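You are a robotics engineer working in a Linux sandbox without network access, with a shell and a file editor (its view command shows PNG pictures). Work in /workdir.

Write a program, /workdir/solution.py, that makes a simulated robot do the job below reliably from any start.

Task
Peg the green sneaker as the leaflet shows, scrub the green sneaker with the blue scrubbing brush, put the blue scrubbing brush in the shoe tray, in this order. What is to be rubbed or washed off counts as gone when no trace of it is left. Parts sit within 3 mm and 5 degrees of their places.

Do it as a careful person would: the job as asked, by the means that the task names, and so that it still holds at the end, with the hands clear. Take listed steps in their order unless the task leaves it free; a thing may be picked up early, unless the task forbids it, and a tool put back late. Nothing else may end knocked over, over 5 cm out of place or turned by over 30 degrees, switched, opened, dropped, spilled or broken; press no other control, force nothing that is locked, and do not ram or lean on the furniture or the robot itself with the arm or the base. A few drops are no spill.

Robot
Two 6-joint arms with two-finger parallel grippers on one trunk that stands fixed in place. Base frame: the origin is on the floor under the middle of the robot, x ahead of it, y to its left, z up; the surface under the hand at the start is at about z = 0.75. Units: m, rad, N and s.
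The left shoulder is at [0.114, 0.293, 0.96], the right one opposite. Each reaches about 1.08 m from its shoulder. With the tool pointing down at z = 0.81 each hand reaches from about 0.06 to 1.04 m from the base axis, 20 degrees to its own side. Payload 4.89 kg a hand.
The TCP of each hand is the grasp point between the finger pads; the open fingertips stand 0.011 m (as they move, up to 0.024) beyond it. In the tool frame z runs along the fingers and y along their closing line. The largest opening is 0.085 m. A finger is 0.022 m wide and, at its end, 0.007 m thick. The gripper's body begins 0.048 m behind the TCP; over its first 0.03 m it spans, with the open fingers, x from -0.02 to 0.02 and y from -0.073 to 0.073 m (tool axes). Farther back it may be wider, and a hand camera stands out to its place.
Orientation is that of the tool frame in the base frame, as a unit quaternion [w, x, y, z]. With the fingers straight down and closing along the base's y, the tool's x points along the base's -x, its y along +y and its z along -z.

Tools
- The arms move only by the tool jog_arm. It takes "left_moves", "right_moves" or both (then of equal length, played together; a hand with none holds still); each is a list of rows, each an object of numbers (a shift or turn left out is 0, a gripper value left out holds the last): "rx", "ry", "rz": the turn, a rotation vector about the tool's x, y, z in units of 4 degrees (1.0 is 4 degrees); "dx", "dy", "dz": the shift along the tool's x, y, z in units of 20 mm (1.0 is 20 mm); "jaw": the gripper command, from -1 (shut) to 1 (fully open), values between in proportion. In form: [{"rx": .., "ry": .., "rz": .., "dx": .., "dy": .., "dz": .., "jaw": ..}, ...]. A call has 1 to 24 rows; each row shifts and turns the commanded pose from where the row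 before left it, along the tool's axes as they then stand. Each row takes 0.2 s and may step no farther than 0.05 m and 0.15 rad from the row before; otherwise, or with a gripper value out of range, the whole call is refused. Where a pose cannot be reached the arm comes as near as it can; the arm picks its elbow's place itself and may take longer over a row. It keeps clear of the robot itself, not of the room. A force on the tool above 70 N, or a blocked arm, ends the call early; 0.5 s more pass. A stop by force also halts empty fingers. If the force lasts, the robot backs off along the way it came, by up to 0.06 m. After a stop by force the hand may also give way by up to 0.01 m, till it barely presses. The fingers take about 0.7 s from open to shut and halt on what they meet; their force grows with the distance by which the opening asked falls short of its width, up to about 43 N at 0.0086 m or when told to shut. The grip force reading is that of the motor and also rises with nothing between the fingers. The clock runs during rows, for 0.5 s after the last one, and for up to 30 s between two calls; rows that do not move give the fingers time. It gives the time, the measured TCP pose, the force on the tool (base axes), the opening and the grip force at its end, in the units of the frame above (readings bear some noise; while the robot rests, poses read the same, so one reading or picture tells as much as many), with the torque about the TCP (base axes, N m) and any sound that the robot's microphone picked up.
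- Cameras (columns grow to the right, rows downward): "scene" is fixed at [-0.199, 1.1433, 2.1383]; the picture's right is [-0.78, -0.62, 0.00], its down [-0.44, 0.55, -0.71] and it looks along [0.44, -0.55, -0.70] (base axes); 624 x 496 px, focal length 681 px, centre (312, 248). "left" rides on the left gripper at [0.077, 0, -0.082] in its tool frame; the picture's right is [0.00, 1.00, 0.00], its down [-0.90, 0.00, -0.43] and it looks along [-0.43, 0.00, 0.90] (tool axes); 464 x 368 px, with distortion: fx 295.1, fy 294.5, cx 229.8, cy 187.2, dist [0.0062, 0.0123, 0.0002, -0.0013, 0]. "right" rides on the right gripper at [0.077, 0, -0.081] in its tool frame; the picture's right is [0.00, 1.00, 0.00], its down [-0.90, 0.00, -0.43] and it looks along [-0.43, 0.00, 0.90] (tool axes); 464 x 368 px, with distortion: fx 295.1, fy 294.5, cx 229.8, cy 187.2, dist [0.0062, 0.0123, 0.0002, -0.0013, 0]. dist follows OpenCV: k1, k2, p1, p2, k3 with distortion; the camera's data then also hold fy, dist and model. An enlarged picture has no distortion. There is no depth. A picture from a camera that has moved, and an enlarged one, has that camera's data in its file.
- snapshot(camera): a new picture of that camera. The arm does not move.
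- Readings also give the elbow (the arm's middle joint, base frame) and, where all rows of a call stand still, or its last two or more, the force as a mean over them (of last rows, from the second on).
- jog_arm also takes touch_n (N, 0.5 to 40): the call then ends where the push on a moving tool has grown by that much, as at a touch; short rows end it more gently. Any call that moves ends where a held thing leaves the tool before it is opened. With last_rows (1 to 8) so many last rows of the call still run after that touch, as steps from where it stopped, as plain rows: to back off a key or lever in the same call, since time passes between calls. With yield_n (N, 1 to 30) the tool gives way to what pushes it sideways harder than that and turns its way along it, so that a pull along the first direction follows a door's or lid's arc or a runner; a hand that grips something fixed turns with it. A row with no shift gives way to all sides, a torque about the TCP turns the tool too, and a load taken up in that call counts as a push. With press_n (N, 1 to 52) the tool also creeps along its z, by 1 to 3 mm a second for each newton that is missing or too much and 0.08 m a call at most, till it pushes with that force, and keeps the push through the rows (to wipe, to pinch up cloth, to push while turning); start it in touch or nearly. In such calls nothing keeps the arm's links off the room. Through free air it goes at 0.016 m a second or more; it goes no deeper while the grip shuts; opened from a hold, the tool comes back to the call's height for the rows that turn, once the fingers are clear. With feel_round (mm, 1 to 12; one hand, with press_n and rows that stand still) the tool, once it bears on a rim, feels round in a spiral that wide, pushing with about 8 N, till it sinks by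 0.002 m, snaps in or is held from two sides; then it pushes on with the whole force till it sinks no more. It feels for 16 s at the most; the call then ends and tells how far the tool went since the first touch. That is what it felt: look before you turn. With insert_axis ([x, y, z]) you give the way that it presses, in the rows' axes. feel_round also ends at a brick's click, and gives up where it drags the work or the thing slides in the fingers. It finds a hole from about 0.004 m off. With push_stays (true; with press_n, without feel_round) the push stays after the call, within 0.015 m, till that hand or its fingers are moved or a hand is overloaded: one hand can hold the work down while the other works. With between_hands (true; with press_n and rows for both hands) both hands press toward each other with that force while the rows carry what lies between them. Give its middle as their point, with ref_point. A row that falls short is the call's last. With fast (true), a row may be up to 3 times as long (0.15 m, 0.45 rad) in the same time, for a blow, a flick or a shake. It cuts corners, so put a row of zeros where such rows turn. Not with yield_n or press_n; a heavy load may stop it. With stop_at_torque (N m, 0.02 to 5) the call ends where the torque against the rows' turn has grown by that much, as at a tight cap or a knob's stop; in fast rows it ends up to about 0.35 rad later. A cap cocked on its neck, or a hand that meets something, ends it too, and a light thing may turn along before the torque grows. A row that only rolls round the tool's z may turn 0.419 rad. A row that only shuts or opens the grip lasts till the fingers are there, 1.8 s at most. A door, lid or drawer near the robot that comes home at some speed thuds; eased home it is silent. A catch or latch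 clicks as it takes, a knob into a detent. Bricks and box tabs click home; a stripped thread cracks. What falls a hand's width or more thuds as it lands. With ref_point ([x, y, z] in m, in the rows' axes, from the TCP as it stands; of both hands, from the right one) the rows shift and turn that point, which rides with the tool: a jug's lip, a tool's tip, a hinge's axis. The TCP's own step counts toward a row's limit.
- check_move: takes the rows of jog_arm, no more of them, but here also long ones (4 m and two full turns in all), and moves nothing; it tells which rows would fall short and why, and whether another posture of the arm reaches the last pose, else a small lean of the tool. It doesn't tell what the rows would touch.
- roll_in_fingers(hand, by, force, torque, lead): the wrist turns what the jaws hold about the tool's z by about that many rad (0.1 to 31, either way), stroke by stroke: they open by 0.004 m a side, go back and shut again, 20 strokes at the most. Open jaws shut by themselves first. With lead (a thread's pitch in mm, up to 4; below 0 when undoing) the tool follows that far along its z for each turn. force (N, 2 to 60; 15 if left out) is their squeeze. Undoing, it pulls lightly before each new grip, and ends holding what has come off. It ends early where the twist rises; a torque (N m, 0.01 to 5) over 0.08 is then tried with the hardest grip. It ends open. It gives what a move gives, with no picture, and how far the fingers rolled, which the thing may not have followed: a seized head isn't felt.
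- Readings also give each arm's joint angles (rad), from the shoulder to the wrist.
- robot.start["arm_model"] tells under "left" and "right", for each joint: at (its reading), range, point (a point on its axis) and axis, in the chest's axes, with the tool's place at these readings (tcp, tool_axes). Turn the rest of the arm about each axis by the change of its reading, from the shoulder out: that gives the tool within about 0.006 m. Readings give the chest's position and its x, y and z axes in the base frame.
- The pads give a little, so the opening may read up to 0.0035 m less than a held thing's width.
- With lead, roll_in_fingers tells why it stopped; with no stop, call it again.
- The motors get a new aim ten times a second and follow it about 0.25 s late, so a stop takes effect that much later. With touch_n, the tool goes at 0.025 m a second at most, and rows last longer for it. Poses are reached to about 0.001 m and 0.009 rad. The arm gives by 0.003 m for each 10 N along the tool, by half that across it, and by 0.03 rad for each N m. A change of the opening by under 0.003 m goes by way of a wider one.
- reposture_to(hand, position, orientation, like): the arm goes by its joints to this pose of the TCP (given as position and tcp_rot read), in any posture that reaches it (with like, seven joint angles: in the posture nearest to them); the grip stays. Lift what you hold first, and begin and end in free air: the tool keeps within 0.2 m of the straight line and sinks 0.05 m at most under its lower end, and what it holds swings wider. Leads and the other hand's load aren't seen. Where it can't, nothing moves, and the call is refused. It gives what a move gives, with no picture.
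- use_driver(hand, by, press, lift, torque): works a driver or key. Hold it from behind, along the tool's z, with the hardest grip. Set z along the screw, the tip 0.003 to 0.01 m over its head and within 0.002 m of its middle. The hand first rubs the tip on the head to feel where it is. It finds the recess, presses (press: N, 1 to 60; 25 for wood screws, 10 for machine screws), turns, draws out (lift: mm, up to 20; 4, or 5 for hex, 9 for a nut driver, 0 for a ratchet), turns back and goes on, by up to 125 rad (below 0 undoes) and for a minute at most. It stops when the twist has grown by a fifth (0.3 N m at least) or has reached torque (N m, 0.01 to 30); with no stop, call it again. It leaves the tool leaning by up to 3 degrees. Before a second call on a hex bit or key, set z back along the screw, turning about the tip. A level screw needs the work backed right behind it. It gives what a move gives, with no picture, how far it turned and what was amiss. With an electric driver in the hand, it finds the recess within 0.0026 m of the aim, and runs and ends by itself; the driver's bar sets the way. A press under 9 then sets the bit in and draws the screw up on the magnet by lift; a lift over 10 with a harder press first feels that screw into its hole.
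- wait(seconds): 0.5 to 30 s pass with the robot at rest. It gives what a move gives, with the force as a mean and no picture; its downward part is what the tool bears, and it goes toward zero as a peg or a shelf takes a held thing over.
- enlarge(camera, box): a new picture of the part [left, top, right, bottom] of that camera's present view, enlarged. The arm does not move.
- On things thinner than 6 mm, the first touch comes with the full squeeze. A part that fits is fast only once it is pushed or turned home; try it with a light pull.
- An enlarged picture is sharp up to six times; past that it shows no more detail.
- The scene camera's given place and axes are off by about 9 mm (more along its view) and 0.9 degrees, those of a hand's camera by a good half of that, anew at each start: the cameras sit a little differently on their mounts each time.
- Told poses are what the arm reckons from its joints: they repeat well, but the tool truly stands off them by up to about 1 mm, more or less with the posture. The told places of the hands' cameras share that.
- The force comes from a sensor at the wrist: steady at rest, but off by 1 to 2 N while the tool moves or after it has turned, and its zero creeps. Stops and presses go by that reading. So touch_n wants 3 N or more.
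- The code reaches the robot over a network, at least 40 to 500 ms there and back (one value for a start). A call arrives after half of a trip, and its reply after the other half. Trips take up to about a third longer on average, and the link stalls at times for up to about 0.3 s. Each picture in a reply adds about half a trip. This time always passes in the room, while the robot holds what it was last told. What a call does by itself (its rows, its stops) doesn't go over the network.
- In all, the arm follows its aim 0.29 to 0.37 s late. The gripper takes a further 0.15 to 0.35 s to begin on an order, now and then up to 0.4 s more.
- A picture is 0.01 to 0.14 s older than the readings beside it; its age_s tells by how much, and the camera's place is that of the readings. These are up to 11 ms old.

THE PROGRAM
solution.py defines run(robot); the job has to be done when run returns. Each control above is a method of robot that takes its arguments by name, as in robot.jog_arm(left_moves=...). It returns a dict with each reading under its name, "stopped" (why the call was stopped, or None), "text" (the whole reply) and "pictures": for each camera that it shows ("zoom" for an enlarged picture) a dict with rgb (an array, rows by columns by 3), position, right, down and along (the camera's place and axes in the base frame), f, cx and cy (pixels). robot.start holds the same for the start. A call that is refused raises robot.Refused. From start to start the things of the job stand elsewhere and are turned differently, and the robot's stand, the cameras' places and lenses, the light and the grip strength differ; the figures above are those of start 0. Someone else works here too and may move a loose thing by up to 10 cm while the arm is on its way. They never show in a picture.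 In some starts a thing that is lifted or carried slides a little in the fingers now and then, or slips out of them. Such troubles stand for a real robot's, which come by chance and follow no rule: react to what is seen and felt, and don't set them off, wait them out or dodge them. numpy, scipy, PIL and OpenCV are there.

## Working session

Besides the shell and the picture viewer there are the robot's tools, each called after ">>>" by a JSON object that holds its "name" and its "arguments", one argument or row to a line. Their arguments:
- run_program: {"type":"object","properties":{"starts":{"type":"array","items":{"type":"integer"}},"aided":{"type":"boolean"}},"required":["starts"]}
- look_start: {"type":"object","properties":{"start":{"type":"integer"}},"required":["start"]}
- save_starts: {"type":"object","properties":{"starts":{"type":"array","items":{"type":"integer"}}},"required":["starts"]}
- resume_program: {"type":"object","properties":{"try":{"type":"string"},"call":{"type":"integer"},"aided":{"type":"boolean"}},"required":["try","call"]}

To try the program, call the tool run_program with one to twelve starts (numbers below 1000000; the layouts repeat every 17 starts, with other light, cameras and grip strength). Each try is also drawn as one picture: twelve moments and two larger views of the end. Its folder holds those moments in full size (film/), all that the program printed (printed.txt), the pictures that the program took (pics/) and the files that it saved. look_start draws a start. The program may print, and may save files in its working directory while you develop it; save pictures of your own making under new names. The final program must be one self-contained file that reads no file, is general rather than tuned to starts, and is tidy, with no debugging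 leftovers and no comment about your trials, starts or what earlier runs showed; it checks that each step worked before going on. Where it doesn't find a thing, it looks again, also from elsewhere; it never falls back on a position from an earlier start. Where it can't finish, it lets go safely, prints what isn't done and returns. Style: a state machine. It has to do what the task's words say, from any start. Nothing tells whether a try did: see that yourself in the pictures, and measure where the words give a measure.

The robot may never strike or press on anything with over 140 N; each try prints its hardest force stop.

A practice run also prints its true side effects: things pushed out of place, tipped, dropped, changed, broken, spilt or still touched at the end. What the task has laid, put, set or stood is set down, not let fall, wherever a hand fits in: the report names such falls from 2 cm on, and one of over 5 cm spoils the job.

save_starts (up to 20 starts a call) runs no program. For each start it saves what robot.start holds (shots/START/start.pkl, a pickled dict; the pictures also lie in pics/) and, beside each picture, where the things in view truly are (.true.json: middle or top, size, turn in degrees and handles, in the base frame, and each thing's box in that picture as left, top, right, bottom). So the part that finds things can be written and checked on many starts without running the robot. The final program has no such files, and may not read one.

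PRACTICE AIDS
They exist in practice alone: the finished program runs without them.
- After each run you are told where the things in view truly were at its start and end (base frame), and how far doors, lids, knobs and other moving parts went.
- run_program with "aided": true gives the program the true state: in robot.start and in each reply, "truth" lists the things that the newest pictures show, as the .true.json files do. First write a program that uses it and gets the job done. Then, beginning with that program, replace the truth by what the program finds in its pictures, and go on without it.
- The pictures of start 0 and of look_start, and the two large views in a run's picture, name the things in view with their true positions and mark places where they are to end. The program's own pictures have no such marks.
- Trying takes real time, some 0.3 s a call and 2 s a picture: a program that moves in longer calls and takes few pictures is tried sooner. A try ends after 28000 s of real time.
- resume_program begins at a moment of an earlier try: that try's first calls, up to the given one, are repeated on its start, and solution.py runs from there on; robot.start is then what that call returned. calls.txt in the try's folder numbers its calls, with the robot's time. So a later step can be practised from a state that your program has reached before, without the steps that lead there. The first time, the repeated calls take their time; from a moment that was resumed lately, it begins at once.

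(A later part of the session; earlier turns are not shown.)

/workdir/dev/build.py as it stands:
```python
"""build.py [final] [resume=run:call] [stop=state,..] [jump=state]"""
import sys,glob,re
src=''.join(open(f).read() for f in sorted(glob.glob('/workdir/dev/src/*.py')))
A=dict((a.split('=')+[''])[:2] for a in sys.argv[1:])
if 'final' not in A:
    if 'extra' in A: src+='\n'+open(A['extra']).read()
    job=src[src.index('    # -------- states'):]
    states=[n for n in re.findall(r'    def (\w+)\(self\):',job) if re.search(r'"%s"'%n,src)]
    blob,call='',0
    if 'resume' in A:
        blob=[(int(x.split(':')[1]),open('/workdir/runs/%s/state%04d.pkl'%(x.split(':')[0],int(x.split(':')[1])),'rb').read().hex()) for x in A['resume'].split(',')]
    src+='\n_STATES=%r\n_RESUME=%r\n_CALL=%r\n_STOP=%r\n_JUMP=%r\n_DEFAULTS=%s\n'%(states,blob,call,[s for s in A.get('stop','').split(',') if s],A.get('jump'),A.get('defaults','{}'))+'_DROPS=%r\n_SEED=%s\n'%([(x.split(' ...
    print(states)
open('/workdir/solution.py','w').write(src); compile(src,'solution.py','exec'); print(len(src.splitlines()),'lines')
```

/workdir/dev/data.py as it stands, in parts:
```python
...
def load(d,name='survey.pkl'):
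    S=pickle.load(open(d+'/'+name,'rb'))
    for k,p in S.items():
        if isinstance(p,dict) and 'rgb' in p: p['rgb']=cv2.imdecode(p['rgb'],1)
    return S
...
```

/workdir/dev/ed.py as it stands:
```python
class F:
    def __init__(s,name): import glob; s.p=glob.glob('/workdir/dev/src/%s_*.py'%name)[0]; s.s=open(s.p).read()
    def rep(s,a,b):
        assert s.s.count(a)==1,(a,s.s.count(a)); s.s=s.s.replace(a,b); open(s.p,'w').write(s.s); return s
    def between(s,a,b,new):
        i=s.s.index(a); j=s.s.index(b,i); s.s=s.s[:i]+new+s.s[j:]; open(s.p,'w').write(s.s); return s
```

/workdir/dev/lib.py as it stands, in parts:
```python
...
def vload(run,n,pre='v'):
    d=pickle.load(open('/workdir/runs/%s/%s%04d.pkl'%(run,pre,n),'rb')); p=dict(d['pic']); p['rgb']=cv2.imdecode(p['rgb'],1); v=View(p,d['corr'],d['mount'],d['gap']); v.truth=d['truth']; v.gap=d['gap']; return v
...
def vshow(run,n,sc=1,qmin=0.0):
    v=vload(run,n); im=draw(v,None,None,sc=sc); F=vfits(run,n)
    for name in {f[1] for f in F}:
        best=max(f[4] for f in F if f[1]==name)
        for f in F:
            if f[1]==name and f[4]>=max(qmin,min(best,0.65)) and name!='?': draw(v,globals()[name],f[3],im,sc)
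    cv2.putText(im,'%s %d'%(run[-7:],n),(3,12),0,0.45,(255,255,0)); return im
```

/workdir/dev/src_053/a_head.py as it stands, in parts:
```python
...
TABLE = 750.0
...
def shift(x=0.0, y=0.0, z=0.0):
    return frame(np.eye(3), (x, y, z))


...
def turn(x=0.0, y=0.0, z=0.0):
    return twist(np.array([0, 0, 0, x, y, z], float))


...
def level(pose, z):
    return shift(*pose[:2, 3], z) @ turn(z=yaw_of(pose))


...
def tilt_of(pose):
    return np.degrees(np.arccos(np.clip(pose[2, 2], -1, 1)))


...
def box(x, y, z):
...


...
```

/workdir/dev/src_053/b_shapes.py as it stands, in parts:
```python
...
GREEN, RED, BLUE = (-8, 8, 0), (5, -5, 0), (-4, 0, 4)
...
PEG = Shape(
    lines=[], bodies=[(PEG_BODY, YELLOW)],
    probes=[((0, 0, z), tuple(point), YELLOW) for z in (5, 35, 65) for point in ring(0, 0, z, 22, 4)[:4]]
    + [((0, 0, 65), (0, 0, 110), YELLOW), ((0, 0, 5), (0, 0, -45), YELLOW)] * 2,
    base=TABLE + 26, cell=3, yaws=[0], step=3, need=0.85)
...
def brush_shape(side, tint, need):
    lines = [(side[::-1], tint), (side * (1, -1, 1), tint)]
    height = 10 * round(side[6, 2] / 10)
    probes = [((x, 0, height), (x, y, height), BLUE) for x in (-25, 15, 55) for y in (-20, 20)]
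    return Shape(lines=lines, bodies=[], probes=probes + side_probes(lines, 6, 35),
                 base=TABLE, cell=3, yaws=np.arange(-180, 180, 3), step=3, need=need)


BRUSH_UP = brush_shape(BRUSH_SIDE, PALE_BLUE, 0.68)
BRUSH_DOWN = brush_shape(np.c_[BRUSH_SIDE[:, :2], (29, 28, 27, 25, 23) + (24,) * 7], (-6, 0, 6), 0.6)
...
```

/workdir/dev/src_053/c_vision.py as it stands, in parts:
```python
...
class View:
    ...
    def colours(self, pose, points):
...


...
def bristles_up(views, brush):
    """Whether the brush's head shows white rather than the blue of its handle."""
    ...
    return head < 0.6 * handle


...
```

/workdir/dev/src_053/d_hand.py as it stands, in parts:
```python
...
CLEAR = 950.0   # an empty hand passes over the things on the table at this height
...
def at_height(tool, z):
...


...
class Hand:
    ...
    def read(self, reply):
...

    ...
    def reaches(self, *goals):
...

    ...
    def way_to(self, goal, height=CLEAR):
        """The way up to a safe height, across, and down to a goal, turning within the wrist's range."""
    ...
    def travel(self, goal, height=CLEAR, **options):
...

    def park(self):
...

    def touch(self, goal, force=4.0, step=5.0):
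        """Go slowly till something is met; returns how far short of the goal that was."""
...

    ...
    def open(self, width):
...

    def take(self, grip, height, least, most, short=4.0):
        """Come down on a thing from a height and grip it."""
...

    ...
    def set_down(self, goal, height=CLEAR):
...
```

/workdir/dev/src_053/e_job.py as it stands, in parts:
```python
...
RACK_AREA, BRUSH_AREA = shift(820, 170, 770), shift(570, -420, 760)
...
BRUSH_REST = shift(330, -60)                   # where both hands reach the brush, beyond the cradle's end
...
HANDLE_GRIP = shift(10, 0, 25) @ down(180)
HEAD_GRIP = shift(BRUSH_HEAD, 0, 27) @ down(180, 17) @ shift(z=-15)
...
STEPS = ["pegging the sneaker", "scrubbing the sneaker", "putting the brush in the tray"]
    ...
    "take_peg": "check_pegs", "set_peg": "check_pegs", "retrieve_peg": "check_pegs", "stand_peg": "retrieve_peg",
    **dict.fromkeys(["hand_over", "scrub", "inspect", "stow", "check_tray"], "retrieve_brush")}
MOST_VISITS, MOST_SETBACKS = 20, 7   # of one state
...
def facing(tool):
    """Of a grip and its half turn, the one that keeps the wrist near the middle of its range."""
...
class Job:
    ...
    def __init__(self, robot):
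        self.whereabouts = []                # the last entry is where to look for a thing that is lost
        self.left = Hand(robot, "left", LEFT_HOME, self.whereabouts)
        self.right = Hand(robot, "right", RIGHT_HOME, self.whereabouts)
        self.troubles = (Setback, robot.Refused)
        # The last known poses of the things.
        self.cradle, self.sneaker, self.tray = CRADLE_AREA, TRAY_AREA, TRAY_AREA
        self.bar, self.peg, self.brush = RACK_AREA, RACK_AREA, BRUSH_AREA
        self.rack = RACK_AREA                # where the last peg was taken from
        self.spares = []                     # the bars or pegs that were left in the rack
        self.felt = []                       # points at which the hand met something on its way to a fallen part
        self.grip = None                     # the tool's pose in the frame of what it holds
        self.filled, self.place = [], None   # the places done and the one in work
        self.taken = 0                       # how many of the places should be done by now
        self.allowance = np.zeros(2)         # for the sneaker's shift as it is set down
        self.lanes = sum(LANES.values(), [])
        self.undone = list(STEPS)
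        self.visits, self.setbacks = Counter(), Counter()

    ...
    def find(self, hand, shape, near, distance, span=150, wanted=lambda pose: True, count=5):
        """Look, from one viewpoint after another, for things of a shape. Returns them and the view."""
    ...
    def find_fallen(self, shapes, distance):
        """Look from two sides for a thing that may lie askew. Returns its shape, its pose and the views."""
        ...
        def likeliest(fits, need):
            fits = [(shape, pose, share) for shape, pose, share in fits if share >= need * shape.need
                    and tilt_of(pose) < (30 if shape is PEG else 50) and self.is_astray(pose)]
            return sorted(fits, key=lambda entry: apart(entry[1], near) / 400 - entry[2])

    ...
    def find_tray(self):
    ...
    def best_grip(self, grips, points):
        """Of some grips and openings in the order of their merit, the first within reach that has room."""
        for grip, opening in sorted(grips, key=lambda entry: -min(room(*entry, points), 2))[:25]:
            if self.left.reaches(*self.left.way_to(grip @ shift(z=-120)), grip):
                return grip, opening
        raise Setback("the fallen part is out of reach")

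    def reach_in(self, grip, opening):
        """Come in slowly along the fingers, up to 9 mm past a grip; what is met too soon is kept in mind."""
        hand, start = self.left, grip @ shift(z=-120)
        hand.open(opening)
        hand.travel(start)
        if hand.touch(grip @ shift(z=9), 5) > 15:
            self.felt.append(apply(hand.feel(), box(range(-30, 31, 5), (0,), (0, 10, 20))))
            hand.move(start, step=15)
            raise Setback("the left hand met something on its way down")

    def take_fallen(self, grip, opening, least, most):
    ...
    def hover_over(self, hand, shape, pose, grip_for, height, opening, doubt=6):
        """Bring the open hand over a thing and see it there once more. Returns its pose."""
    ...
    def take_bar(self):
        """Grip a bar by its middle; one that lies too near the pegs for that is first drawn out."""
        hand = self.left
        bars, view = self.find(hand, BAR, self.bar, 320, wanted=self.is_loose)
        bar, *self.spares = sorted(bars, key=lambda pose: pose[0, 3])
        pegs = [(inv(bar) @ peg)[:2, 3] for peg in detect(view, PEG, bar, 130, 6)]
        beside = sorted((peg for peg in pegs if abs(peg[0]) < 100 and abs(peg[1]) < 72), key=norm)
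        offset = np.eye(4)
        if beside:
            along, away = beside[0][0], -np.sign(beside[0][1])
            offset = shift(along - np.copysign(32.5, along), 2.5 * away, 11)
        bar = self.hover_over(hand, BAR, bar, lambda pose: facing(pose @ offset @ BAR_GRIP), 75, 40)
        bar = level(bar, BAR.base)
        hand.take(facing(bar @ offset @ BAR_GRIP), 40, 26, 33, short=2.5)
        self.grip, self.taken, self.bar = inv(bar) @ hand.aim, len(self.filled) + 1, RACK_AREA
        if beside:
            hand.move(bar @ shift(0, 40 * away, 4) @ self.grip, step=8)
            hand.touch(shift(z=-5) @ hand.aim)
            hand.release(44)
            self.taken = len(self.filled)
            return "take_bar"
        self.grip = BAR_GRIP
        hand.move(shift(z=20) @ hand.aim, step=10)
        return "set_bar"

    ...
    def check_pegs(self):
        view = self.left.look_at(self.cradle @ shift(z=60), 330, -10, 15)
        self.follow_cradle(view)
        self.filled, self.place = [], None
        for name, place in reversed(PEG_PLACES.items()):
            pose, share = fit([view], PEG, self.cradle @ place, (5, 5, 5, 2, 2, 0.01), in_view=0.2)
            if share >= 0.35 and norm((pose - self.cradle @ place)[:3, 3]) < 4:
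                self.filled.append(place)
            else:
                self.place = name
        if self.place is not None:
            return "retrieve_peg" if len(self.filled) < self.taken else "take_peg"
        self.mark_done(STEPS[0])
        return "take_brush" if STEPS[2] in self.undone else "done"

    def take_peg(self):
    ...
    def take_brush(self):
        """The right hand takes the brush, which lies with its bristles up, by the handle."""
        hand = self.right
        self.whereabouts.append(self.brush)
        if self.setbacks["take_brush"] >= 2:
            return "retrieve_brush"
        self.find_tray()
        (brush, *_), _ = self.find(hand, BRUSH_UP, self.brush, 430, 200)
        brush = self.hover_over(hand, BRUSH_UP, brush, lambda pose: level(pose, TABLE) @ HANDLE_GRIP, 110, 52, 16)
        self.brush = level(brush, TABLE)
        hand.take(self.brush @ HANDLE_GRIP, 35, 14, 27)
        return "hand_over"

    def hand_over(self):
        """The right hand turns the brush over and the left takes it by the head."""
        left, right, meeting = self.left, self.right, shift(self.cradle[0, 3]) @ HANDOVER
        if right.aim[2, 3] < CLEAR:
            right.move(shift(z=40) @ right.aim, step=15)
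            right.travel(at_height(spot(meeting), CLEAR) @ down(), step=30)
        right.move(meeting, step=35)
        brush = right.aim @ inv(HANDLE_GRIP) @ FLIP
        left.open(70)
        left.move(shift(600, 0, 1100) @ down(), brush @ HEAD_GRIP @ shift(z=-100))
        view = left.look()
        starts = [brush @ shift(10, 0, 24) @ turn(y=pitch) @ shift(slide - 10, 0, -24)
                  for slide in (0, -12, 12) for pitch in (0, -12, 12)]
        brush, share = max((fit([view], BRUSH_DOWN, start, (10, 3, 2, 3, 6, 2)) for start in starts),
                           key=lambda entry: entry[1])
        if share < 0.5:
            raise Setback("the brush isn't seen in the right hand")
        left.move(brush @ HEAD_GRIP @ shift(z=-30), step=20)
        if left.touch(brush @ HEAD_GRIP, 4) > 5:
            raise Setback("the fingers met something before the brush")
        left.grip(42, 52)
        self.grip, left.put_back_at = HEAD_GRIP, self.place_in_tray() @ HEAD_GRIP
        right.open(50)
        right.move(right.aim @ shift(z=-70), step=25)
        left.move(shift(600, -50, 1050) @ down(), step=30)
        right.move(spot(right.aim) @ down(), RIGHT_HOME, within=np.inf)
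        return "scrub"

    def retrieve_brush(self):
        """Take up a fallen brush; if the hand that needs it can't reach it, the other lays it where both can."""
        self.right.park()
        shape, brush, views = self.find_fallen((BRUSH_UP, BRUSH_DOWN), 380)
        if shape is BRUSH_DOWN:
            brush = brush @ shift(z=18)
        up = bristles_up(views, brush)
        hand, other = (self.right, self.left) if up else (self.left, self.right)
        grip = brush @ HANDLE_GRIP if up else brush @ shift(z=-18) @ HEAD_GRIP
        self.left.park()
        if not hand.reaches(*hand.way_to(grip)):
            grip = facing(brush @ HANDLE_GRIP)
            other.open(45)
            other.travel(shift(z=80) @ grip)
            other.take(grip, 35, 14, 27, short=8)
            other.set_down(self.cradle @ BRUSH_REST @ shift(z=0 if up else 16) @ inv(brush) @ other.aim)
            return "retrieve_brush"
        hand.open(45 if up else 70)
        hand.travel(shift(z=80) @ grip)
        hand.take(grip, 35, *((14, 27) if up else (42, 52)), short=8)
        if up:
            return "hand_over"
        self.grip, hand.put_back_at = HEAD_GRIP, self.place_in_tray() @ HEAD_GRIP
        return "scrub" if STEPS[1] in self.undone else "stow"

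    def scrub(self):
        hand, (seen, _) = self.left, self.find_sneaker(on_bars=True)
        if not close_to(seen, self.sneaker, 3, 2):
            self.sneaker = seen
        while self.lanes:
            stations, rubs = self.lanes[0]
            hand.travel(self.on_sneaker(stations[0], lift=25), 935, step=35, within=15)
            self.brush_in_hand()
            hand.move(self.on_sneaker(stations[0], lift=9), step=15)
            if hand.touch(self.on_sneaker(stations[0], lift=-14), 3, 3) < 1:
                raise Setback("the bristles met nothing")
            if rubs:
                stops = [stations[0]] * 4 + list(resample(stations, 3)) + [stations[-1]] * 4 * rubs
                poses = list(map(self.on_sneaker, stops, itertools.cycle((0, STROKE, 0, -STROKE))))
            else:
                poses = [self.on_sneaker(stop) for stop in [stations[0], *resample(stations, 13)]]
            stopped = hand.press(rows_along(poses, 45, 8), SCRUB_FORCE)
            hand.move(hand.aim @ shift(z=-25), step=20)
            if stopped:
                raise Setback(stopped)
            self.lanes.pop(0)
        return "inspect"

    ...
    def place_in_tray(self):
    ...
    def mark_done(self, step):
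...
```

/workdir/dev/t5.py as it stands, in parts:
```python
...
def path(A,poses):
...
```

```bash
cd /workdir/dev; grep -h -B9 "bristles_up" ../runs/04[7-9]*/log.txt ../runs/05*/log.txt | grep "fit BRUSH" | awk '{gsub(/[()]/," "); print}' | awk '{for(i=1;i<=NF;i++) if($i=="q") q=$(i+1); if (q>0.6) print $1,$4,$5,$6,$7,"yaw",$10,"tilt",$12,"q",q}' | sort -k1,1n -k11,11nr | awk '!s[$1]++'
./py <<E
import glob,re
# blueness of handle and head in all first looks of take_brush
out=[]
for run in sorted(glob.glob('/workdir/runs/05[34]*')+glob.glob('/workdir/runs/04[57]*')):
    r=run.split('/')[-1]
    try: F=pickle.load(open(run+'/fits.pkl','rb'))
    except Exception as e: continue
    seen=set()
    for n,name,st,p,q in F:
        if name=='BRUSH_UP' and q>0.7 and n not in seen and os.path.exists(run+'/v%04d.pkl'%n):
            d=pickle.load(open(run+'/v%04d.pkl'%n,'rb'))
            if d['side']!='right': continue
            seen.add(n); v=vload(r,n)
            head,handle=(np.nanmedian([v.colours(p, box(x, (-3, 0, 3), (12,))) @ BLUE]) for x in (range(-95, -62, 4), range(-20, 60, 10)))
            out.append((r[-3:],n,round(float(head),2),round(float(handle),2)))
print(out)
E
```

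```text
252 BRUSH_UP 604.0 -483.6 786.0 yaw -102.9 tilt 24.8 q 0.83
268 BRUSH_UP 601.1 -477.7 792.6 yaw -100.8 tilt 34.8 q 0.87
271 BRUSH_UP 564.2 -282.8 751.5 yaw 90.6 tilt 13.6 q 0.91
284 BRUSH_UP 600.4 -476.9 794.4 yaw -100.8 tilt 35.4 q 0.86
300 BRUSH_UP 600.1 -477.3 794.3 yaw -101.0 tilt 35.5 q 0.86
312 BRUSH_UP 578.4 -463.4 757.7 yaw -112.6 tilt 9.3 q 0.83
316 BRUSH_UP 601.8 -480.3 787.7 yaw -101.1 tilt 33.6 q 0.85
328 BRUSH_UP 572.0 -459.9 756.0 yaw -111.7 tilt 10.2 q 0.86
332 BRUSH_UP 600.2 -476.6 795.3 yaw -100.8 tilt 36.4 q 0.87
349 BRUSH_DOWN 559.5 185.3 782.0 yaw 89.3 tilt 28.7 q 0.63
354 BRUSH_UP 531.3 -407.2 761.6 yaw -109.2 tilt 10.9 q 0.84
370 BRUSH_UP 540.6 -409.8 760.9 yaw -105.3 tilt 13.8 q 0.84
379 BRUSH_UP 587.5 -427.8 760.7 yaw -87.8 tilt 6.5 q 0.88
385 BRUSH_DOWN 588.4 143.3 775.0 yaw -90.8 tilt 45.3 q 0.62
386 BRUSH_UP 535.0 -407.3 761.1 yaw -102.4 tilt 10.0 q 0.83
395 BRUSH_UP 595.5 -427.5 757.9 yaw -85.0 tilt 6.8 q 0.90
397 BRUSH_DOWN 501.6 61.4 789.7 yaw -91.2 tilt 47.5 q 0.70
402 BRUSH_UP 543.2 -408.9 761.3 yaw -99.0 tilt 12.0 q 0.84
403 BRUSH_DOWN 588.9 141.4 770.8 yaw -91.0 tilt 45.7 q 0.64
411 BRUSH_UP 608.2 -426.6 756.4 yaw -82.8 tilt 6.7 q 0.87
415 BRUSH_DOWN 503.6 53.8 775.0 yaw -91.9 tilt 49.2 q 0.68
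418 BRUSH_UP 552.4 -410.0 759.0 yaw -94.9 tilt 8.8 q 0.83
421 BRUSH_DOWN 588.5 144.0 776.1 yaw -90.8 tilt 47.0 q 0.63
434 BRUSH_UP 543.5 -409.2 759.5 yaw -94.2 tilt 7.0 q 0.84
435 BRUSH_DOWN 501.8 80.4 790.3 yaw 90.2 tilt 45.2 q 0.63
450 BRUSH_UP 533.2 -407.8 760.8 yaw -95.6 tilt 7.3 q 0.84
457 BRUSH_DOWN 511.9 104.1 777.6 yaw 88.4 tilt 52.7 q 0.66
475 BRUSH_DOWN 502.4 46.2 786.9 yaw -88.8 tilt 38.5 q 0.63
496 BRUSH_DOWN 478.1 103.9 769.7 yaw 88.7 tilt 39.1 q 0.66
532 BRUSH_DOWN 478.4 104.6 769.8 yaw 88.6 tilt 38.3 q 0.69
[('100', 185, 0.04, 0.92), ('100', 195, 0.04, 0.94), ('100', 199, 0.05, 0.95), ('100', 205, 0.04, 0.92), ('100', 209, 0.05, 0.96), ('100', 213, 0.06, 0.93), ('100', 221, 0.04, 0.94), ('100', 225, 0.08, 0.94), ('100', 227, 0.14, 0.89), ('100', 231, 0.03, 0.9), ('100', 235, 0.04, 0.92), ('100', 239, 0.06, 0.95), ('100', 247, 0.05, 0.92), ('100', 251, 0.05, 0.94), ('100', 253, 0.16, 0.92), ('100', 259, 0.04, 0.92), ('100', 263, 0.04, 0.93), ('100', 267, 0.06, 0.96), ('100', 275, 0.05, 0.94), ('100', 279, 0.05, 0.95), ('100', 281, 0.15, 0.91), ('100', 287, 0.04, 0.93), ('100', 291, 0.03, 0.89), ('100', 295, 0.07, 0.97), ('100', 303, 0.04, 0.94), ('100', 307, 0.06, 0.94), ('100', 309, 0.12, 0.9), ('100', 313, 0.04, 0.94), ('100', 317, 0.03, 0.92), ('100', 321, 0.07, 0.95), ('101', 206, 0.15, 0.86), ('101', 209, 0.21, 0.93), ('102', 186, 0.07, 0.9), ('102', 189, 0.14, 0.94), ('103', 246, -0.09, 0.72), ('103', 249, -0.03, 0.74), ('104', 203, 0.05, 0.81), ('104', 206, 0.06, 0.83), ('106', 220, 0.01, 0.84), ('106', 223, 0.1, 0.9), ('107', 186, -0.07, 0.69), ('107', 189, -0.0, 0.74), ('110', 352, -0.07, 0.72), ('110', 355, -0.01, 0.75), ('112', 311, -0.15, 0.67), ('112', 314, -0.11, 0.64), ('114', 270, 0.11, 0.93), ('114', 273, 0.17, 0.96), ('115', 360, 0.01, 0.85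), ('115', 363, 0.05, 0.85), ('117', 189, 0.0, 0.84), ('117', 192, 0.09, 0.84), ('118', 202, 0.13, 0.98), ('118', 205, 0.2, 0.99), ('119', 188, -0.08, 0.75), ('119', 191, -0.01, 0.75), ('120', 253, 0.21, 1.04), ('120', 256, 0.29, 1.07), ('121', 177, -0.06, 0.74), ('121', 180, -0.02, 0.74), ('122', 188, -0.07, 0.81), ('122', 191, 0.02, 0.84), ('123', 180, -0.05, 0.78), ('123', 183, 0.01, 0.82), ('124', 177, 0.05, 0.84), ('124', 180, 0.13, 0.93), ('125', 174, 0.0, 0.81), ('125', 177, 0.05, 0.87), ('126', 175, 0.14, 0.91), ('126', 178, 0.16, 0.94), ('127', 295, 0.05, 0.85), ('127', 298, 0.08, 0.9), ('129', 218, 0.1, 0.94), ('129', 221, 0.14, 0.93), ('130', 363, 0.04, 0.86), ('130', 366, 0.09, 0.84), ('131', 337, -0.01, 0.85), ('131', 340, 0.06, 0.87), ('134', 254, 0.07, 0.95), ('134', 257, 0.15, 0.92)]
```

```bash
cd /workdir/dev; sed -n 1,114p src/b_shapes.py
```

```text
# ---------------------------------------------------------------- what the things look like

# A tint weighs the square roots of red, green and blue so that an edge of the thing reads about 1.
GREEN, RED, BLUE = (-8, 8, 0), (5, -5, 0), (-4, 0, 4)
YELLOW, PALE_BLUE = (1.5, 3, -4.5), (-2, 0, 5)
LIGHT, DARK = (2, 2, 2), (-2.5, -1.5, -0.5)

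# lines: edges on the surface, with the tint on their left as seen from above;
# bodies: convex parts whose outline shows; probes: pairs of points, the first richer in the tint;
# base: the height at which it lies; cell, yaws: the search's grid; step: the edges' sampling;
# need: the share of edges that must be found; plain: points of one colour; slack: how far a fit may
# leave its start, as shifts and turns in the thing's axes. A thing's origin is under its middle.
Shape = namedtuple("Shape", "lines bodies probes base cell yaws step need plain slack",
                   defaults=[None, (30, 30, 1, 0.3, 0.3, 15)])


def dot_probes(x, y, z, radius, tint):
    return [((x, y, z), tuple(point), tint) for point in ring(x, y, z, radius, 4)[:4]]


def side_probes(lines, margin, step):
    probes = []
    for line, tint in lines:
        path = resample(line, step)
        for a, b in zip(path, path[1:]):
            middle = np.r_[(a + b)[:2] / 2, 10 * np.round((a + b)[2] / 20)]
            left = np.cross((0, 0, 1), b - a) * margin / norm((b - a)[:2])
            probes.append((middle + left, middle - left, tint))
    return probes


def rectangle(length, width, z):
    return box((-length / 2, length / 2), (-width / 2, width / 2), (z,))[[0, 1, 3, 2, 0]]


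def rim_lines(length, width, z):
    """The straight parts of a tray's outer edge."""
    x, y = length / 2, width / 2
    return [(np.array(line) * (side, side, 1), LIGHT) for side in (1, -1)
            for line in ([(18 - x, -y, z), (x - 18, -y, z)], [(x, 18 - y, z), (x, y - 18, z)])]


# The cradle: x runs from heel to toe, y away from the fence.
SOCKETS = {"heel": (-163.0, -22.8), "toe": (163.7, -55.0), "lace": (4.4, 44.8)}
SOCKET_TOP = 23.0
CRADLE_RIM = (390.3, 230.7, 22.3)
FENCE = box((-133.7, 133.7), (-99.7, -90.5), (4.5, 59))
CRADLE = Shape(
    lines=rim_lines(*CRADLE_RIM) + [(ring(x, y, SOCKET_TOP, 5.8), DARK) for x, y in SOCKETS.values()] * 2,
    bodies=[(FENCE, BLUE)],
    probes=[((x, -96, 55), (x, -96 + side, 55), BLUE) for x in (-125, -60, 60, 125) for side in (-45, 45)]
    + [((x, -96, 55), (1.3 * x, -96, 55), BLUE) for x in (-128, 128, -122, 122)]
    + side_probes(rim_lines(390, 230, 20), 7, 70),
    base=TABLE, cell=4, yaws=np.arange(-180, 180, 3), step=4, need=0.52)

# A bar lies along x and has a hole near each end.
BAR_BODY = box((-83, 83), (-15, 15), (0, 18))
BAR = Shape(
    lines=[(ring(x, 0, 18.4, 3.5), DARK) for x in (-55, 55)] * 4,
    bodies=[(BAR_BODY, DARK)],
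    probes=[probe for x in (-55, 55) for probe in dot_probes(x, 0, 18, 9, DARK)] * 2
    + [((x, 0, 18), (x, side, 18), DARK) for x in (-70, -20, 20, 70) for side in (-24, 24)],
    base=TABLE + 4, cell=1.5, yaws=np.arange(0, 180, 2), step=6, need=0.6,
    plain=box((-75, -68, *range(-42, 43, 7), 68, 75), (-9, 0, 9), (18,)),
    slack=(30, 30, 4, 0.3, 0.3, 15))
BAR_ON_EDGE = Shape(
    lines=[], bodies=[(box((-83, 83), (-9, 9), (0, 30)), DARK)],
    probes=[((x, 0, 30), (x, side, 30), DARK) for x in range(-72, 73, 36) for side in (-26, 26)]
    + [((x, 0, 30), (1.3 * x, 0, 30), DARK) for x in (-76, 76)] * 2,
    base=TABLE + 4, cell=2.5, yaws=np.arange(0, 180, 3), step=4, need=0.75,
    plain=box(range(-66, 67, 6), (0,), (30,)))

# A peg's frame is at its shoulder, over the pin.
PEG_BODY = np.concatenate([ring(0, 0, z, radius, 24) for z, radius in ((1, 10.8), (67.5, 10.8), (70.5, 9))])
PEG = Shape(
    lines=[], bodies=[(PEG_BODY, YELLOW)],
    probes=[((0, 0, z), tuple(point), YELLOW) for z in (5, 35, 65) for point in ring(0, 0, z, 22, 4)[:4]]
    + [((0, 0, 65), (0, 0, 110), YELLOW), ((0, 0, 5), (0, 0, -45), YELLOW)] * 2,
    base=TABLE + 26, cell=3, yaws=[0], step=3, need=0.85)

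PEG_LYING_DOWN = shift(35, 0, 11) @ turn(y=-90)   # its pin points along x
LYING_PEG = Shape(
    lines=[], bodies=[(apply(PEG_LYING_DOWN, PEG_BODY), YELLOW)],
    probes=[((x, 0, 20), (x, side, 20), YELLOW) for x in (-25, 0, 25) for side in (-19, 19)]
    + [((x, 0, 20), (1.6 * x, 0, 20), YELLOW) for x in (-28, 28)],
    base=TABLE + 2, cell=3, yaws=np.arange(0, 180, 10), step=3, need=0.7)

# The sneaker lies on its side: x runs to the toe, y from the sole to the collar.
SNEAKER_LINES = [
    ([(129.3, -62.7, 88), (119.3, -65.3, 95), (104.3, -68.7, 102), (79.3, -72.9, 107.5), (50, -75.3, 109),
      (19, -75.3, 104), (-21, -75.3, 92), (-61, -75.3, 84), (-101, -75.3, 80), (-121, -75.3, 74.5),
      (-136, -75.3, 66)], RED),
    ([(-139, -52, 61), (-121, -52.3, 72), (-101, -52.2, 77), (-51, -52.1, 83)], GREEN),
    ([(-54.7, -45.5, 84.5), (-88.2, -20.7, 82), (-100.7, -13.9, 80.5), (-120.7, -4.9, 73.5),
      (-136.7, -2.8, 61.5)], GREEN),
    ([(-136, 12, 58), (-121, 12.5, 71), (-101, 10.6, 79), (-75.7, 10.9, 84), (-45.7, 17.5, 85),
      (-28.7, 13.6, 83.5), (-0.7, -3.6, 89), (17.6, -16.2, 95.5), (25.2, -25.5, 99.5), (21.4, -49.5, 101)], GREEN),
    ([(25, -52.5, 102), (59, -52.4, 106), (84.3, -48.9, 103.5), (104.3, -45.8, 98.5), (119.3, -42.4, 91)], GREEN),
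    ([(-61.8, 77.5, 89), (-63.2, 68.9, 89.5), (-85.9, 62, 87.5), (-106.1, 52.4, 80.5)], GREEN)]
SNEAKER_OUTLINE = [(x, y, 65) for x, y in ((-146, -78), (-139, 57), (-45, 82), (-22, 73), (-22, 45), (35, 7),
                                           (142, -32), (148, -60), (70, -82), (-146, -78))]
SNEAKER = Shape(
    lines=SNEAKER_LINES, bodies=[],
    probes=side_probes(SNEAKER_LINES[1:], 7, 35)
    + [((x, y, 80), (-40, -8, 80), GREEN) for x, y in ((-50, 35), (-55, 60), (-75, 50))],
    base=TABLE + 4, cell=3, yaws=np.arange(-180, 180, 3), step=3, need=0.55)
# Lines over its panels, clear of the scuffs, on which suds show; each with a line of the same colour
# that they don't reach, and by how much the two may differ when the panel is clean.
BARE_GREEN, BARE_CREAM = [(-74, 32, 86), (-58, 50, 89)], [(-105, 0, 79), (-80, 2, 84)]
PANELS = {
    "forefoot": ([(29, -36, 102), (60, -41, 104), (90, -40, 100), (26, -47, 102), (55, -48, 105), (80, -46, 103),
                  (105, -42, 97), (126, -36, 86), (126, -30, 84), (119, -25, 86), (70, -24, 98), (38, -19, 98)],
                 BARE_GREEN, 0.06),
    "side": ([(-66, -22, 86), (-52, -15, 88), (-49, -2, 88), (-38, -1, 89)], BARE_CREAM, 0.012),
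```

```bash
cd /workdir/dev; W=150 ./lg 054_start133 133 232 | grep -v "jog r\|askew\|fit TRAY\|fit CRADLE\|fit PEG" | awk '!(/fit LYING/ && s[$1]++)'
```

```text
 133 208.4 jog l 9 [689.3 238.5 891.1] F [-0.3,-0.1,-0.6] M [-0.03,-0.02,0.0] gap 0.008 0.0 
 133 208.4 STATE retrieve_peg
 134 210.4 jog l 6 [ 666.2 354.5 1066.9] F [-1.8,-1.2,-1.9] M [0.14,-0.23,-0.04] gap 0.008 0.0 
 136 212.5 jog l 5 [686.8 197.2 977. ] F [-1.9,-1.0,-1.8] M [0.09,-0.22,-0.01] gap 0.008 0.0 
 138 215.9 jog l 10 [633.8 201.5 959.8] F [-3.7,-1.3,-1.8] M [0.08,-0.53,0.18] gap 0.008 0.1 
 139 215.9 fit LYING_PEG (644.4 156.6 754.8 | yaw -8.7 tilt 12.4) q 0.91 d [-1.2 1. -1. 6.2 6.8 -2.4]
 142 217.8 jog l 1 -0.8117647058823529 [634. 201.4 959.7] F [-3.9,-1.6,-2.0] M [0.1,-0.55,0.19] gap 0.008 0.1 
 143 221.0 jog l 12 [720.8 180.1 892.6] F [0.4,-0.9,-1.9] M [0.02,0.24,-0.07] gap 0.008 0.0 
 144 226.4 jog l 24 {'touch_n': 5} [665.9 161.5 799.7] F [-0.2,0.0,0.0] M [0.03,0.03,-0.01] gap 0.008 0.1 row 24 (left touch 
 145 228.2 jog l 5 {'press_n': 8} [664.7 161.4 798.9] F [2.3,0.3,6.3] M [0.01,0.1,-0.03] gap 0.0084 0.5 
 146 230.5 jog l 8 [718.9 179.7 890. ] F [0.0,-0.3,-0.4] M [0.03,0.05,-0.04] gap 0.008 0.0 
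 146 230.5 SETBACK the left hand met something on its way down
 148 232.5 jog l 1 [718.8 179.7 890. ] F [-0.2,0.0,-0.3] M [-0.03,0.03,-0.01] gap 0.008 0.1 
 149 233.8 jog l 3 [718.7 179.8 929.8] F [-0.1,-0.3,-0.5] M [0.04,0.05,-0.05] gap 0.008 0.1 
 149 233.8 STATE check_pegs
 150 236.0 jog l 7 [ 530. 25.1 1039.5] F [-3.8,-0.4,0.7] M [0.06,-0.61,0.02] gap 0.008 0.0 
 151 236.0 STATE retrieve_peg
 152 238.9 jog l 8 [ 666.2 354.2 1066. ] F [-2.2,-0.5,0.1] M [0.07,-0.37,-0.02] gap 0.008 0.0 
 154 241.0 jog l 5 [687.4 196.3 977.1] F [-2.3,0.2,-0.3] M [-0.02,-0.37,0.0] gap 0.008 0.0 
 156 244.3 jog l 10 [633.5 198.9 962.5] F [-4.0,0.1,0.2] M [-0.01,-0.63,0.18] gap 0.008 0.1 
 157 244.3 fit LYING_PEG (643.3 153.7 755.5 | yaw -9.0 tilt 4.0) q 0.94 d [-2.3 0.6 -2.6 3. 9.6 -0.7]
 162 246.4 jog l 1 -0.8117647058823529 [633.7 198.7 962.3] F [-4.1,0.1,0.1] M [-0.01,-0.64,0.19] gap 0.008 0.0 
 163 249.6 jog l 12 [744.1 206.2 879.6] F [0.9,0.6,0.3] M [-0.03,0.07,0.0] gap 0.008 0.0 
 164 255.1 jog l 24 {'touch_n': 5} [685.2 166. 794. ] F [-0.3,-0.1,0.5] M [0.0,-0.04,-0.01] gap 0.008 0.6 row 24 (left touch 
 165 256.9 jog l 5 {'press_n': 8} [683.9 164.5 793.7] F [2.3,0.9,6.4] M [-0.08,0.02,0.01] gap 0.0087 1.8 
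 166 259.2 jog l 8 [743.3 205.5 877.2] F [-0.2,0.0,-0.6] M [-0.03,0.03,0.0] gap 0.008 0.1 
 166 259.2 SETBACK the left hand met something on its way down
 168 261.2 jog l 1 [743.3 205.4 877.1] F [-0.2,-0.2,-0.4] M [0.0,0.01,-0.02] gap 0.008 0.1 
 169 262.6 jog l 3 [743.1 205.5 917.3] F [-0.6,0.0,-0.8] M [-0.06,0.02,0.02] gap 0.008 0.1 
 169 262.6 STATE check_pegs
 170 264.9 jog l 8 [ 529.8 25.4 1039.5] F [-4.7,-0.3,0.1] M [0.02,-0.76,0.03] gap 0.008 0.0 
 171 264.9 STATE retrieve_peg
 172 267.9 jog l 8 [ 666.7 354.3 1065.5] F [-3.1,-1.0,-0.7] M [0.15,-0.52,-0.03] gap 0.008 0.1 
 174 270.0 jog l 5 [687.1 196.2 977.2] F [-2.9,-0.7,-0.3] M [0.08,-0.49,-0.02] gap 0.008 0.1 
 176 273.4 jog l 10 [631.9 200.1 960.7] F [-5.2,-0.8,-0.7] M [0.05,-0.82,0.21] gap 0.008 0.1 
 177 273.4 fit LYING_PEG (642.0 155.6 756.0 | yaw -9.6 tilt 10.9) q 0.91 d [-1.8 0.5 -1.7 3.8 8.1 -2.9]
 180 275.4 jog l 1 -0.8117647058823529 [632. 200.2 960.9] F [-4.7,-0.9,-0.7] M [0.06,-0.75,0.19] gap 0.008 0.1 
 181 278.6 jog l 12 [742.8 204.8 879.6] F [-0.1,-0.3,0.0] M [0.03,-0.01,-0.01] gap 0.008 0.1 
 182 284.1 jog l 24 {'touch_n': 5} [683.7 164.8 794.5] F [0.3,0.1,-0.4] M [-0.02,0.07,-0.03] gap 0.008 0.0 row 24 (left touch 
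 183 285.9 jog l 5 {'press_n': 8} [682. 163.6 793.8] F [2.7,1.0,6.4] M [-0.07,0.06,-0.03] gap 0.0087 1.4 
 184 288.2 jog l 8 [741.8 204.3 877.2] F [-0.3,-0.4,-0.8] M [0.01,0.03,-0.05] gap 0.008 0.0 
 184 288.2 SETBACK the left hand met something on its way down
 186 290.2 jog l 1 [741.7 204.1 877.3] F [-0.2,-0.3,-0.8] M [-0.02,0.04,-0.03] gap 0.008 0.0 
 187 291.6 jog l 3 [741.3 204.2 917.4] F [0.4,-0.2,-1.1] M [-0.03,0.13,-0.05] gap 0.008 0.1 
 187 291.6 STATE check_pegs
 188 293.9 jog l 8 [ 529.9 25.1 1039.5] F [-4.4,-0.3,-0.1] M [0.04,-0.73,0.0] gap 0.008 0.0 
 189 293.9 STATE retrieve_peg
 190 296.9 jog l 8 [ 666.4 354.5 1066. ] F [-2.9,-0.8,-0.7] M [0.11,-0.49,-0.03] gap 0.008 0.1 
 192 299.0 jog l 5 [687.2 196.3 977.5] F [-2.6,-0.5,-1.1] M [0.06,-0.43,-0.03] gap 0.008 0.0 
 194 302.5 jog l 10 [627.7 199.8 962.2] F [-4.5,-0.5,-1.1] M [0.03,-0.73,0.16] gap 0.008 0.1 
 195 302.5 fit LYING_PEG (640.3 154.6 755.8 | yaw -9.8 tilt 10.4) q 0.86 d [ 1.1 -0.1 -2.6 2.3 -3.7 0.9]
 198 304.5 jog l 1 -0.8117647058823529 [627.7 199.9 962.1] F [-4.3,-0.8,-1.2] M [0.06,-0.7,0.17] gap 0.008 0.0 
 199 307.4 jog l 11 [633.9 230.8 895.4] F [-1.4,0.4,0.7] M [0.02,-0.28,0.1] gap 0.008 0.2 
 200 313.3 jog l 24 {'touch_n': 5} [623.6 172.9 794. ] F [0.0,0.3,1.5] M [0.0,0.0,-0.01] gap 0.008 0.4 row 24 (left touch 
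 201 315.3 jog l 6 {'press_n': 5} [622.2 194.2 787.9] F [0.4,0.9,2.8] M [-0.04,-0.07,0.03] gap 0.008 0.2 
 202 317.9 jog l 9 [632.8 252.4 890.8] F [-0.3,-0.3,-0.6] M [-0.01,-0.05,0.01] gap 0.008 0.0 
 202 317.9 STATE retrieve_peg
 203 319.8 jog l 6 [ 666.7 354.3 1066.5] F [-1.1,-1.0,-1.8] M [0.13,-0.13,-0.02] gap 0.008 0.0 
 205 321.9 jog l 5 [687.1 197.1 977. ] F [-0.9,-0.7,-1.5] M [0.08,-0.1,-0.03] gap 0.008 0.0 
 207 325.3 jog l 10 [631.2 208.1 961.8] F [-3.0,-0.8,-2.1] M [0.01,-0.45,0.16] gap 0.008 0.1 
 208 325.3 fit LYING_PEG (641.9 162.9 755.9 | yaw -9.0 tilt 9.5) q 1.00 d [-0.7 -0.1 -1.5 0.5 3.6 -1.1]
 211 327.3 jog l 1 -0.8117647058823529 [631.2 208.1 961.7] F [-3.0,-0.7,-2.1] M [0.0,-0.43,0.15] gap 0.008 0.0 
 212 332.9 jog l 24 [633.4 231.6 953.1] F [0.6,-0.5,-0.4] M [0.08,0.07,-0.09] gap 0.008 0.1 
 213 335.8 jog l 11 [633.8 239.7 895.9] F [2.5,-0.6,-0.8] M [0.03,0.35,-0.26] gap 0.008 0.0 
 214 341.6 jog l 24 {'touch_n': 5} [624.7 180.9 794.1] F [0.5,0.5,0.8] M [-0.08,0.0,0.0] gap 0.008 0.5 row 24 (left touch 
 215 343.7 jog l 7 {'press_n': 5} [619.5 201. 788.4] F [2.8,-3.5,3.0] M [-0.02,-0.04,-0.01] gap 0.008 0.1 
 216 346.1 jog l 8 [627.7 261.5 891.7] F [0.1,0.0,-0.1] M [-0.01,0.0,-0.02] gap 0.008 0.0 
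 216 346.1 STATE retrieve_peg
 217 351.7 jog l 24 [ 663.7 349.9 1062.4] F [-3.7,-0.7,-1.4] M [0.09,-0.55,0.0] gap 0.008 0.1 
 218 352.6 jog l 1 [ 665. 353.9 1067.2] F [-3.7,-0.4,-1.4] M [0.04,-0.54,0.05] gap 0.008 0.1 
 220 354.7 jog l 5 [686.4 196.7 977.3] F [-3.7,-0.4,-1.5] M [0.01,-0.56,0.04] gap 0.008 0.0 
 222 358.2 jog l 10 [629.3 209.5 961.5] F [-5.7,-0.4,-1.4] M [0.0,-0.84,0.32] gap 0.008 0.0 
 223 358.2 fit LYING_PEG (641.5 163.9 755.5 | yaw -8.6 tilt 9.8) q 1.00 d [-0.5 -0.1 -1.7 0.9 3. -0.9]
 226 360.0 jog l 1 -0.8117647058823529 [629.2 209.5 961.4] F [-5.7,-0.3,-1.4] M [-0.02,-0.83,0.33] gap 0.008 0.0 
 227 365.6 jog l 24 [632.2 232. 953.1] F [-1.9,0.4,0.1] M [-0.04,-0.36,0.05] gap 0.008 0.0 
 228 368.5 jog l 11 [632.3 240.7 895.2] F [-0.2,-0.2,-0.3] M [0.0,-0.06,0.02] gap 0.008 0.2 
 229 374.3 jog l 24 {'touch_n': 5} [623.8 181.6 793.9] F [-0.4,0.5,1.3] M [-0.1,0.07,-0.06] gap 0.008 0.5 row 24 (left touch 
 230 376.6 jog l 7 {'press_n': 5} [618.4 201.7 788.7] F [3.3,-3.1,2.8] M [-0.08,0.04,-0.05] gap 0.0084 0.2 
 231 379.0 jog l 8 [625.4 261.7 890.9] F [0.2,0.3,-0.5] M [-0.08,0.05,-0.05] gap 0.008 0.0 
 231 379.0 STATE retrieve_peg
 232 384.6 jog l 24 [ 665.8 349.5 1060.9] F [-3.4,0.0,-2.0] M [-0.01,-0.45,0.02] gap 0.008 0.1 
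```

```bash
cd /workdir/dev; python - <<E
exec(open('/workdir/dev/ed.py').read())
b=F('b'); e=F('e')
b.rep('''# leave its start, as shifts and turns in the thing's axes. A thing's origin is under its middle.
Shape = namedtuple("Shape", "lines bodies probes base cell yaws step need plain slack",
                   defaults=[None, (30, 30, 1, 0.3, 0.3, 15)])''','''# leave its start, as shifts and turns in the thing's axes; tilt: the most by which it may lie askew.
# A thing's origin is under its middle.
Shape = namedtuple("Shape", "lines bodies probes base cell yaws step need plain slack tilt",
                   defaults=[None, (30, 30, 1, 0.3, 0.3, 15), 50])''')
b.rep("yaws=[0], step=3, need=0.85)","yaws=[0], step=3, need=0.85, tilt=30)")
b.rep("yaws=np.arange(-180, 180, 3), step=3, need=need)","yaws=np.arange(-180, 180, 3), step=3, need=need, tilt=24)")
e.rep("tilt_of(pose) < (30 if shape is PEG else 50)","tilt_of(pose) < shape.tilt")
e.rep("offset = shift(along - np.copysign(32.5, along), 2.5 * away, 11)","offset = shift(along - np.copysign(32.5, along), 2.5 * away, 10) @ turn(x=-5 * away)")
e.rep("grip @ shift(z=-120)), grip):","grip @ shift(z=-150)), grip):")
e.rep("hand, start = self.left, grip @ shift(z=-120)","hand, start = self.left, grip @ shift(z=-150)")
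e.rep('''        self.bar, self.peg, self.brush = RACK_AREA, RACK_AREA, BRUSH_AREA
''','''        self.bar, self.peg = RACK_AREA, RACK_AREA
''')
e.rep('''        self.mark_done(STEPS[0])
''','''        self.mark_done(STEPS[0])
        self.whereabouts.append(BRUSH_AREA)
''')
e.between('''        hand = self.right
        self.whereabouts.append(self.brush)''','''    def hand_over''','''        hand, near = self.right, at_height(self.whereabouts[-1], TABLE + 10)
        if self.visits["take_brush"] % 4 == 0 or near[1, 3] > 0:
            return "retrieve_brush"
        self.find_tray()
        (brush, *_), view = self.find(hand, BRUSH_UP, near, 430, 200)
        self.whereabouts.append(brush)
        if not bristles_up([view], brush):
            return "retrieve_brush"
        brush = self.hover_over(hand, BRUSH_UP, brush, lambda pose: level(pose, TABLE) @ HANDLE_GRIP, 110, 52, 16)
        hand.take(level(brush, TABLE) @ HANDLE_GRIP, 35, 14, 27)
        return "hand_over"

''')
e.between('''        """Take up a fallen brush;''','''    def scrub''','''        """Take a fallen brush by the head if its bristles are down; else lay it where both hands reach it."""
        self.right.park()
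        shape, brush, views = self.find_fallen((BRUSH_UP, BRUSH_DOWN), 380)
        if shape is BRUSH_DOWN:
            brush = brush @ shift(z=18)
        up, hand, grip = bristles_up(views, brush), self.left, brush @ shift(z=-18) @ HEAD_GRIP
        if not up and hand.reaches(*hand.way_to(grip @ shift(z=-150)), grip):
            self.take_fallen(grip @ shift(z=-9), 70, 42, 52)
            self.grip, hand.put_back_at = HEAD_GRIP, self.place_in_tray() @ HEAD_GRIP
            return "scrub" if STEPS[1] in self.undone else "stow"
        hand.park()
        brush = level(brush, TABLE)
        grip = facing(brush @ HANDLE_GRIP)
        if not hand.reaches(*hand.way_to(grip)):
            hand = self.right
        hand.open(52)
        hand.travel(at_height(grip, CLEAR))
        hand.touch(grip, 5)
        hand.grip(14, 27)
        hand.set_down(self.cradle @ BRUSH_REST @ inv(brush) @ hand.aim)
        return "take_brush" if up else "retrieve_brush"

''')
e.rep('''    **dict.fromkeys(["hand_over", "scrub", "inspect", "stow", "check_tray"], "retrieve_brush")}''','''    "hand_over": "take_brush", **dict.fromkeys(["scrub", "inspect", "stow", "check_tray"], "retrieve_brush")}''')
E
./py <<E
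ims=[vshow('054_start133',n,1,0.8) for n in (139,208,221,223)]
cv2.imwrite('/tmp/m.png',cv2.cvtColor(cv2.resize(np.vstack([np.hstack(ims[:2]),np.hstack(ims[2:])]),None,fx=1.5,fy=1.5),cv2.COLOR_RGB2BGR))
E
python build.py resume=054_start134:38 stop=set_bar; grep "fit CRADLE" ../runs/054_start133/log.txt | tail -1
```

```text
['survey', 'check_bars', 'take_bar', 'set_bar', 'retrieve_bar', 'check_sneaker', 'retrieve_sneaker', 'take_sneaker', 'lay_sneaker', 'check_pegs', 'take_peg', 'set_peg', 'retrieve_peg', 'stand_peg', 'take_brush', 'hand_over', 'retrieve_brush', 'scrub', 'inspect', 'stow', 'check_tray']
1486 lines
 189  293.9      fit CRADLE (591.5 14.7 750.4 | yaw -90.4 tilt 0.4) q 0.69 d [-4.  -4.4  0.4  0.4 -0.2 -0.4]
```

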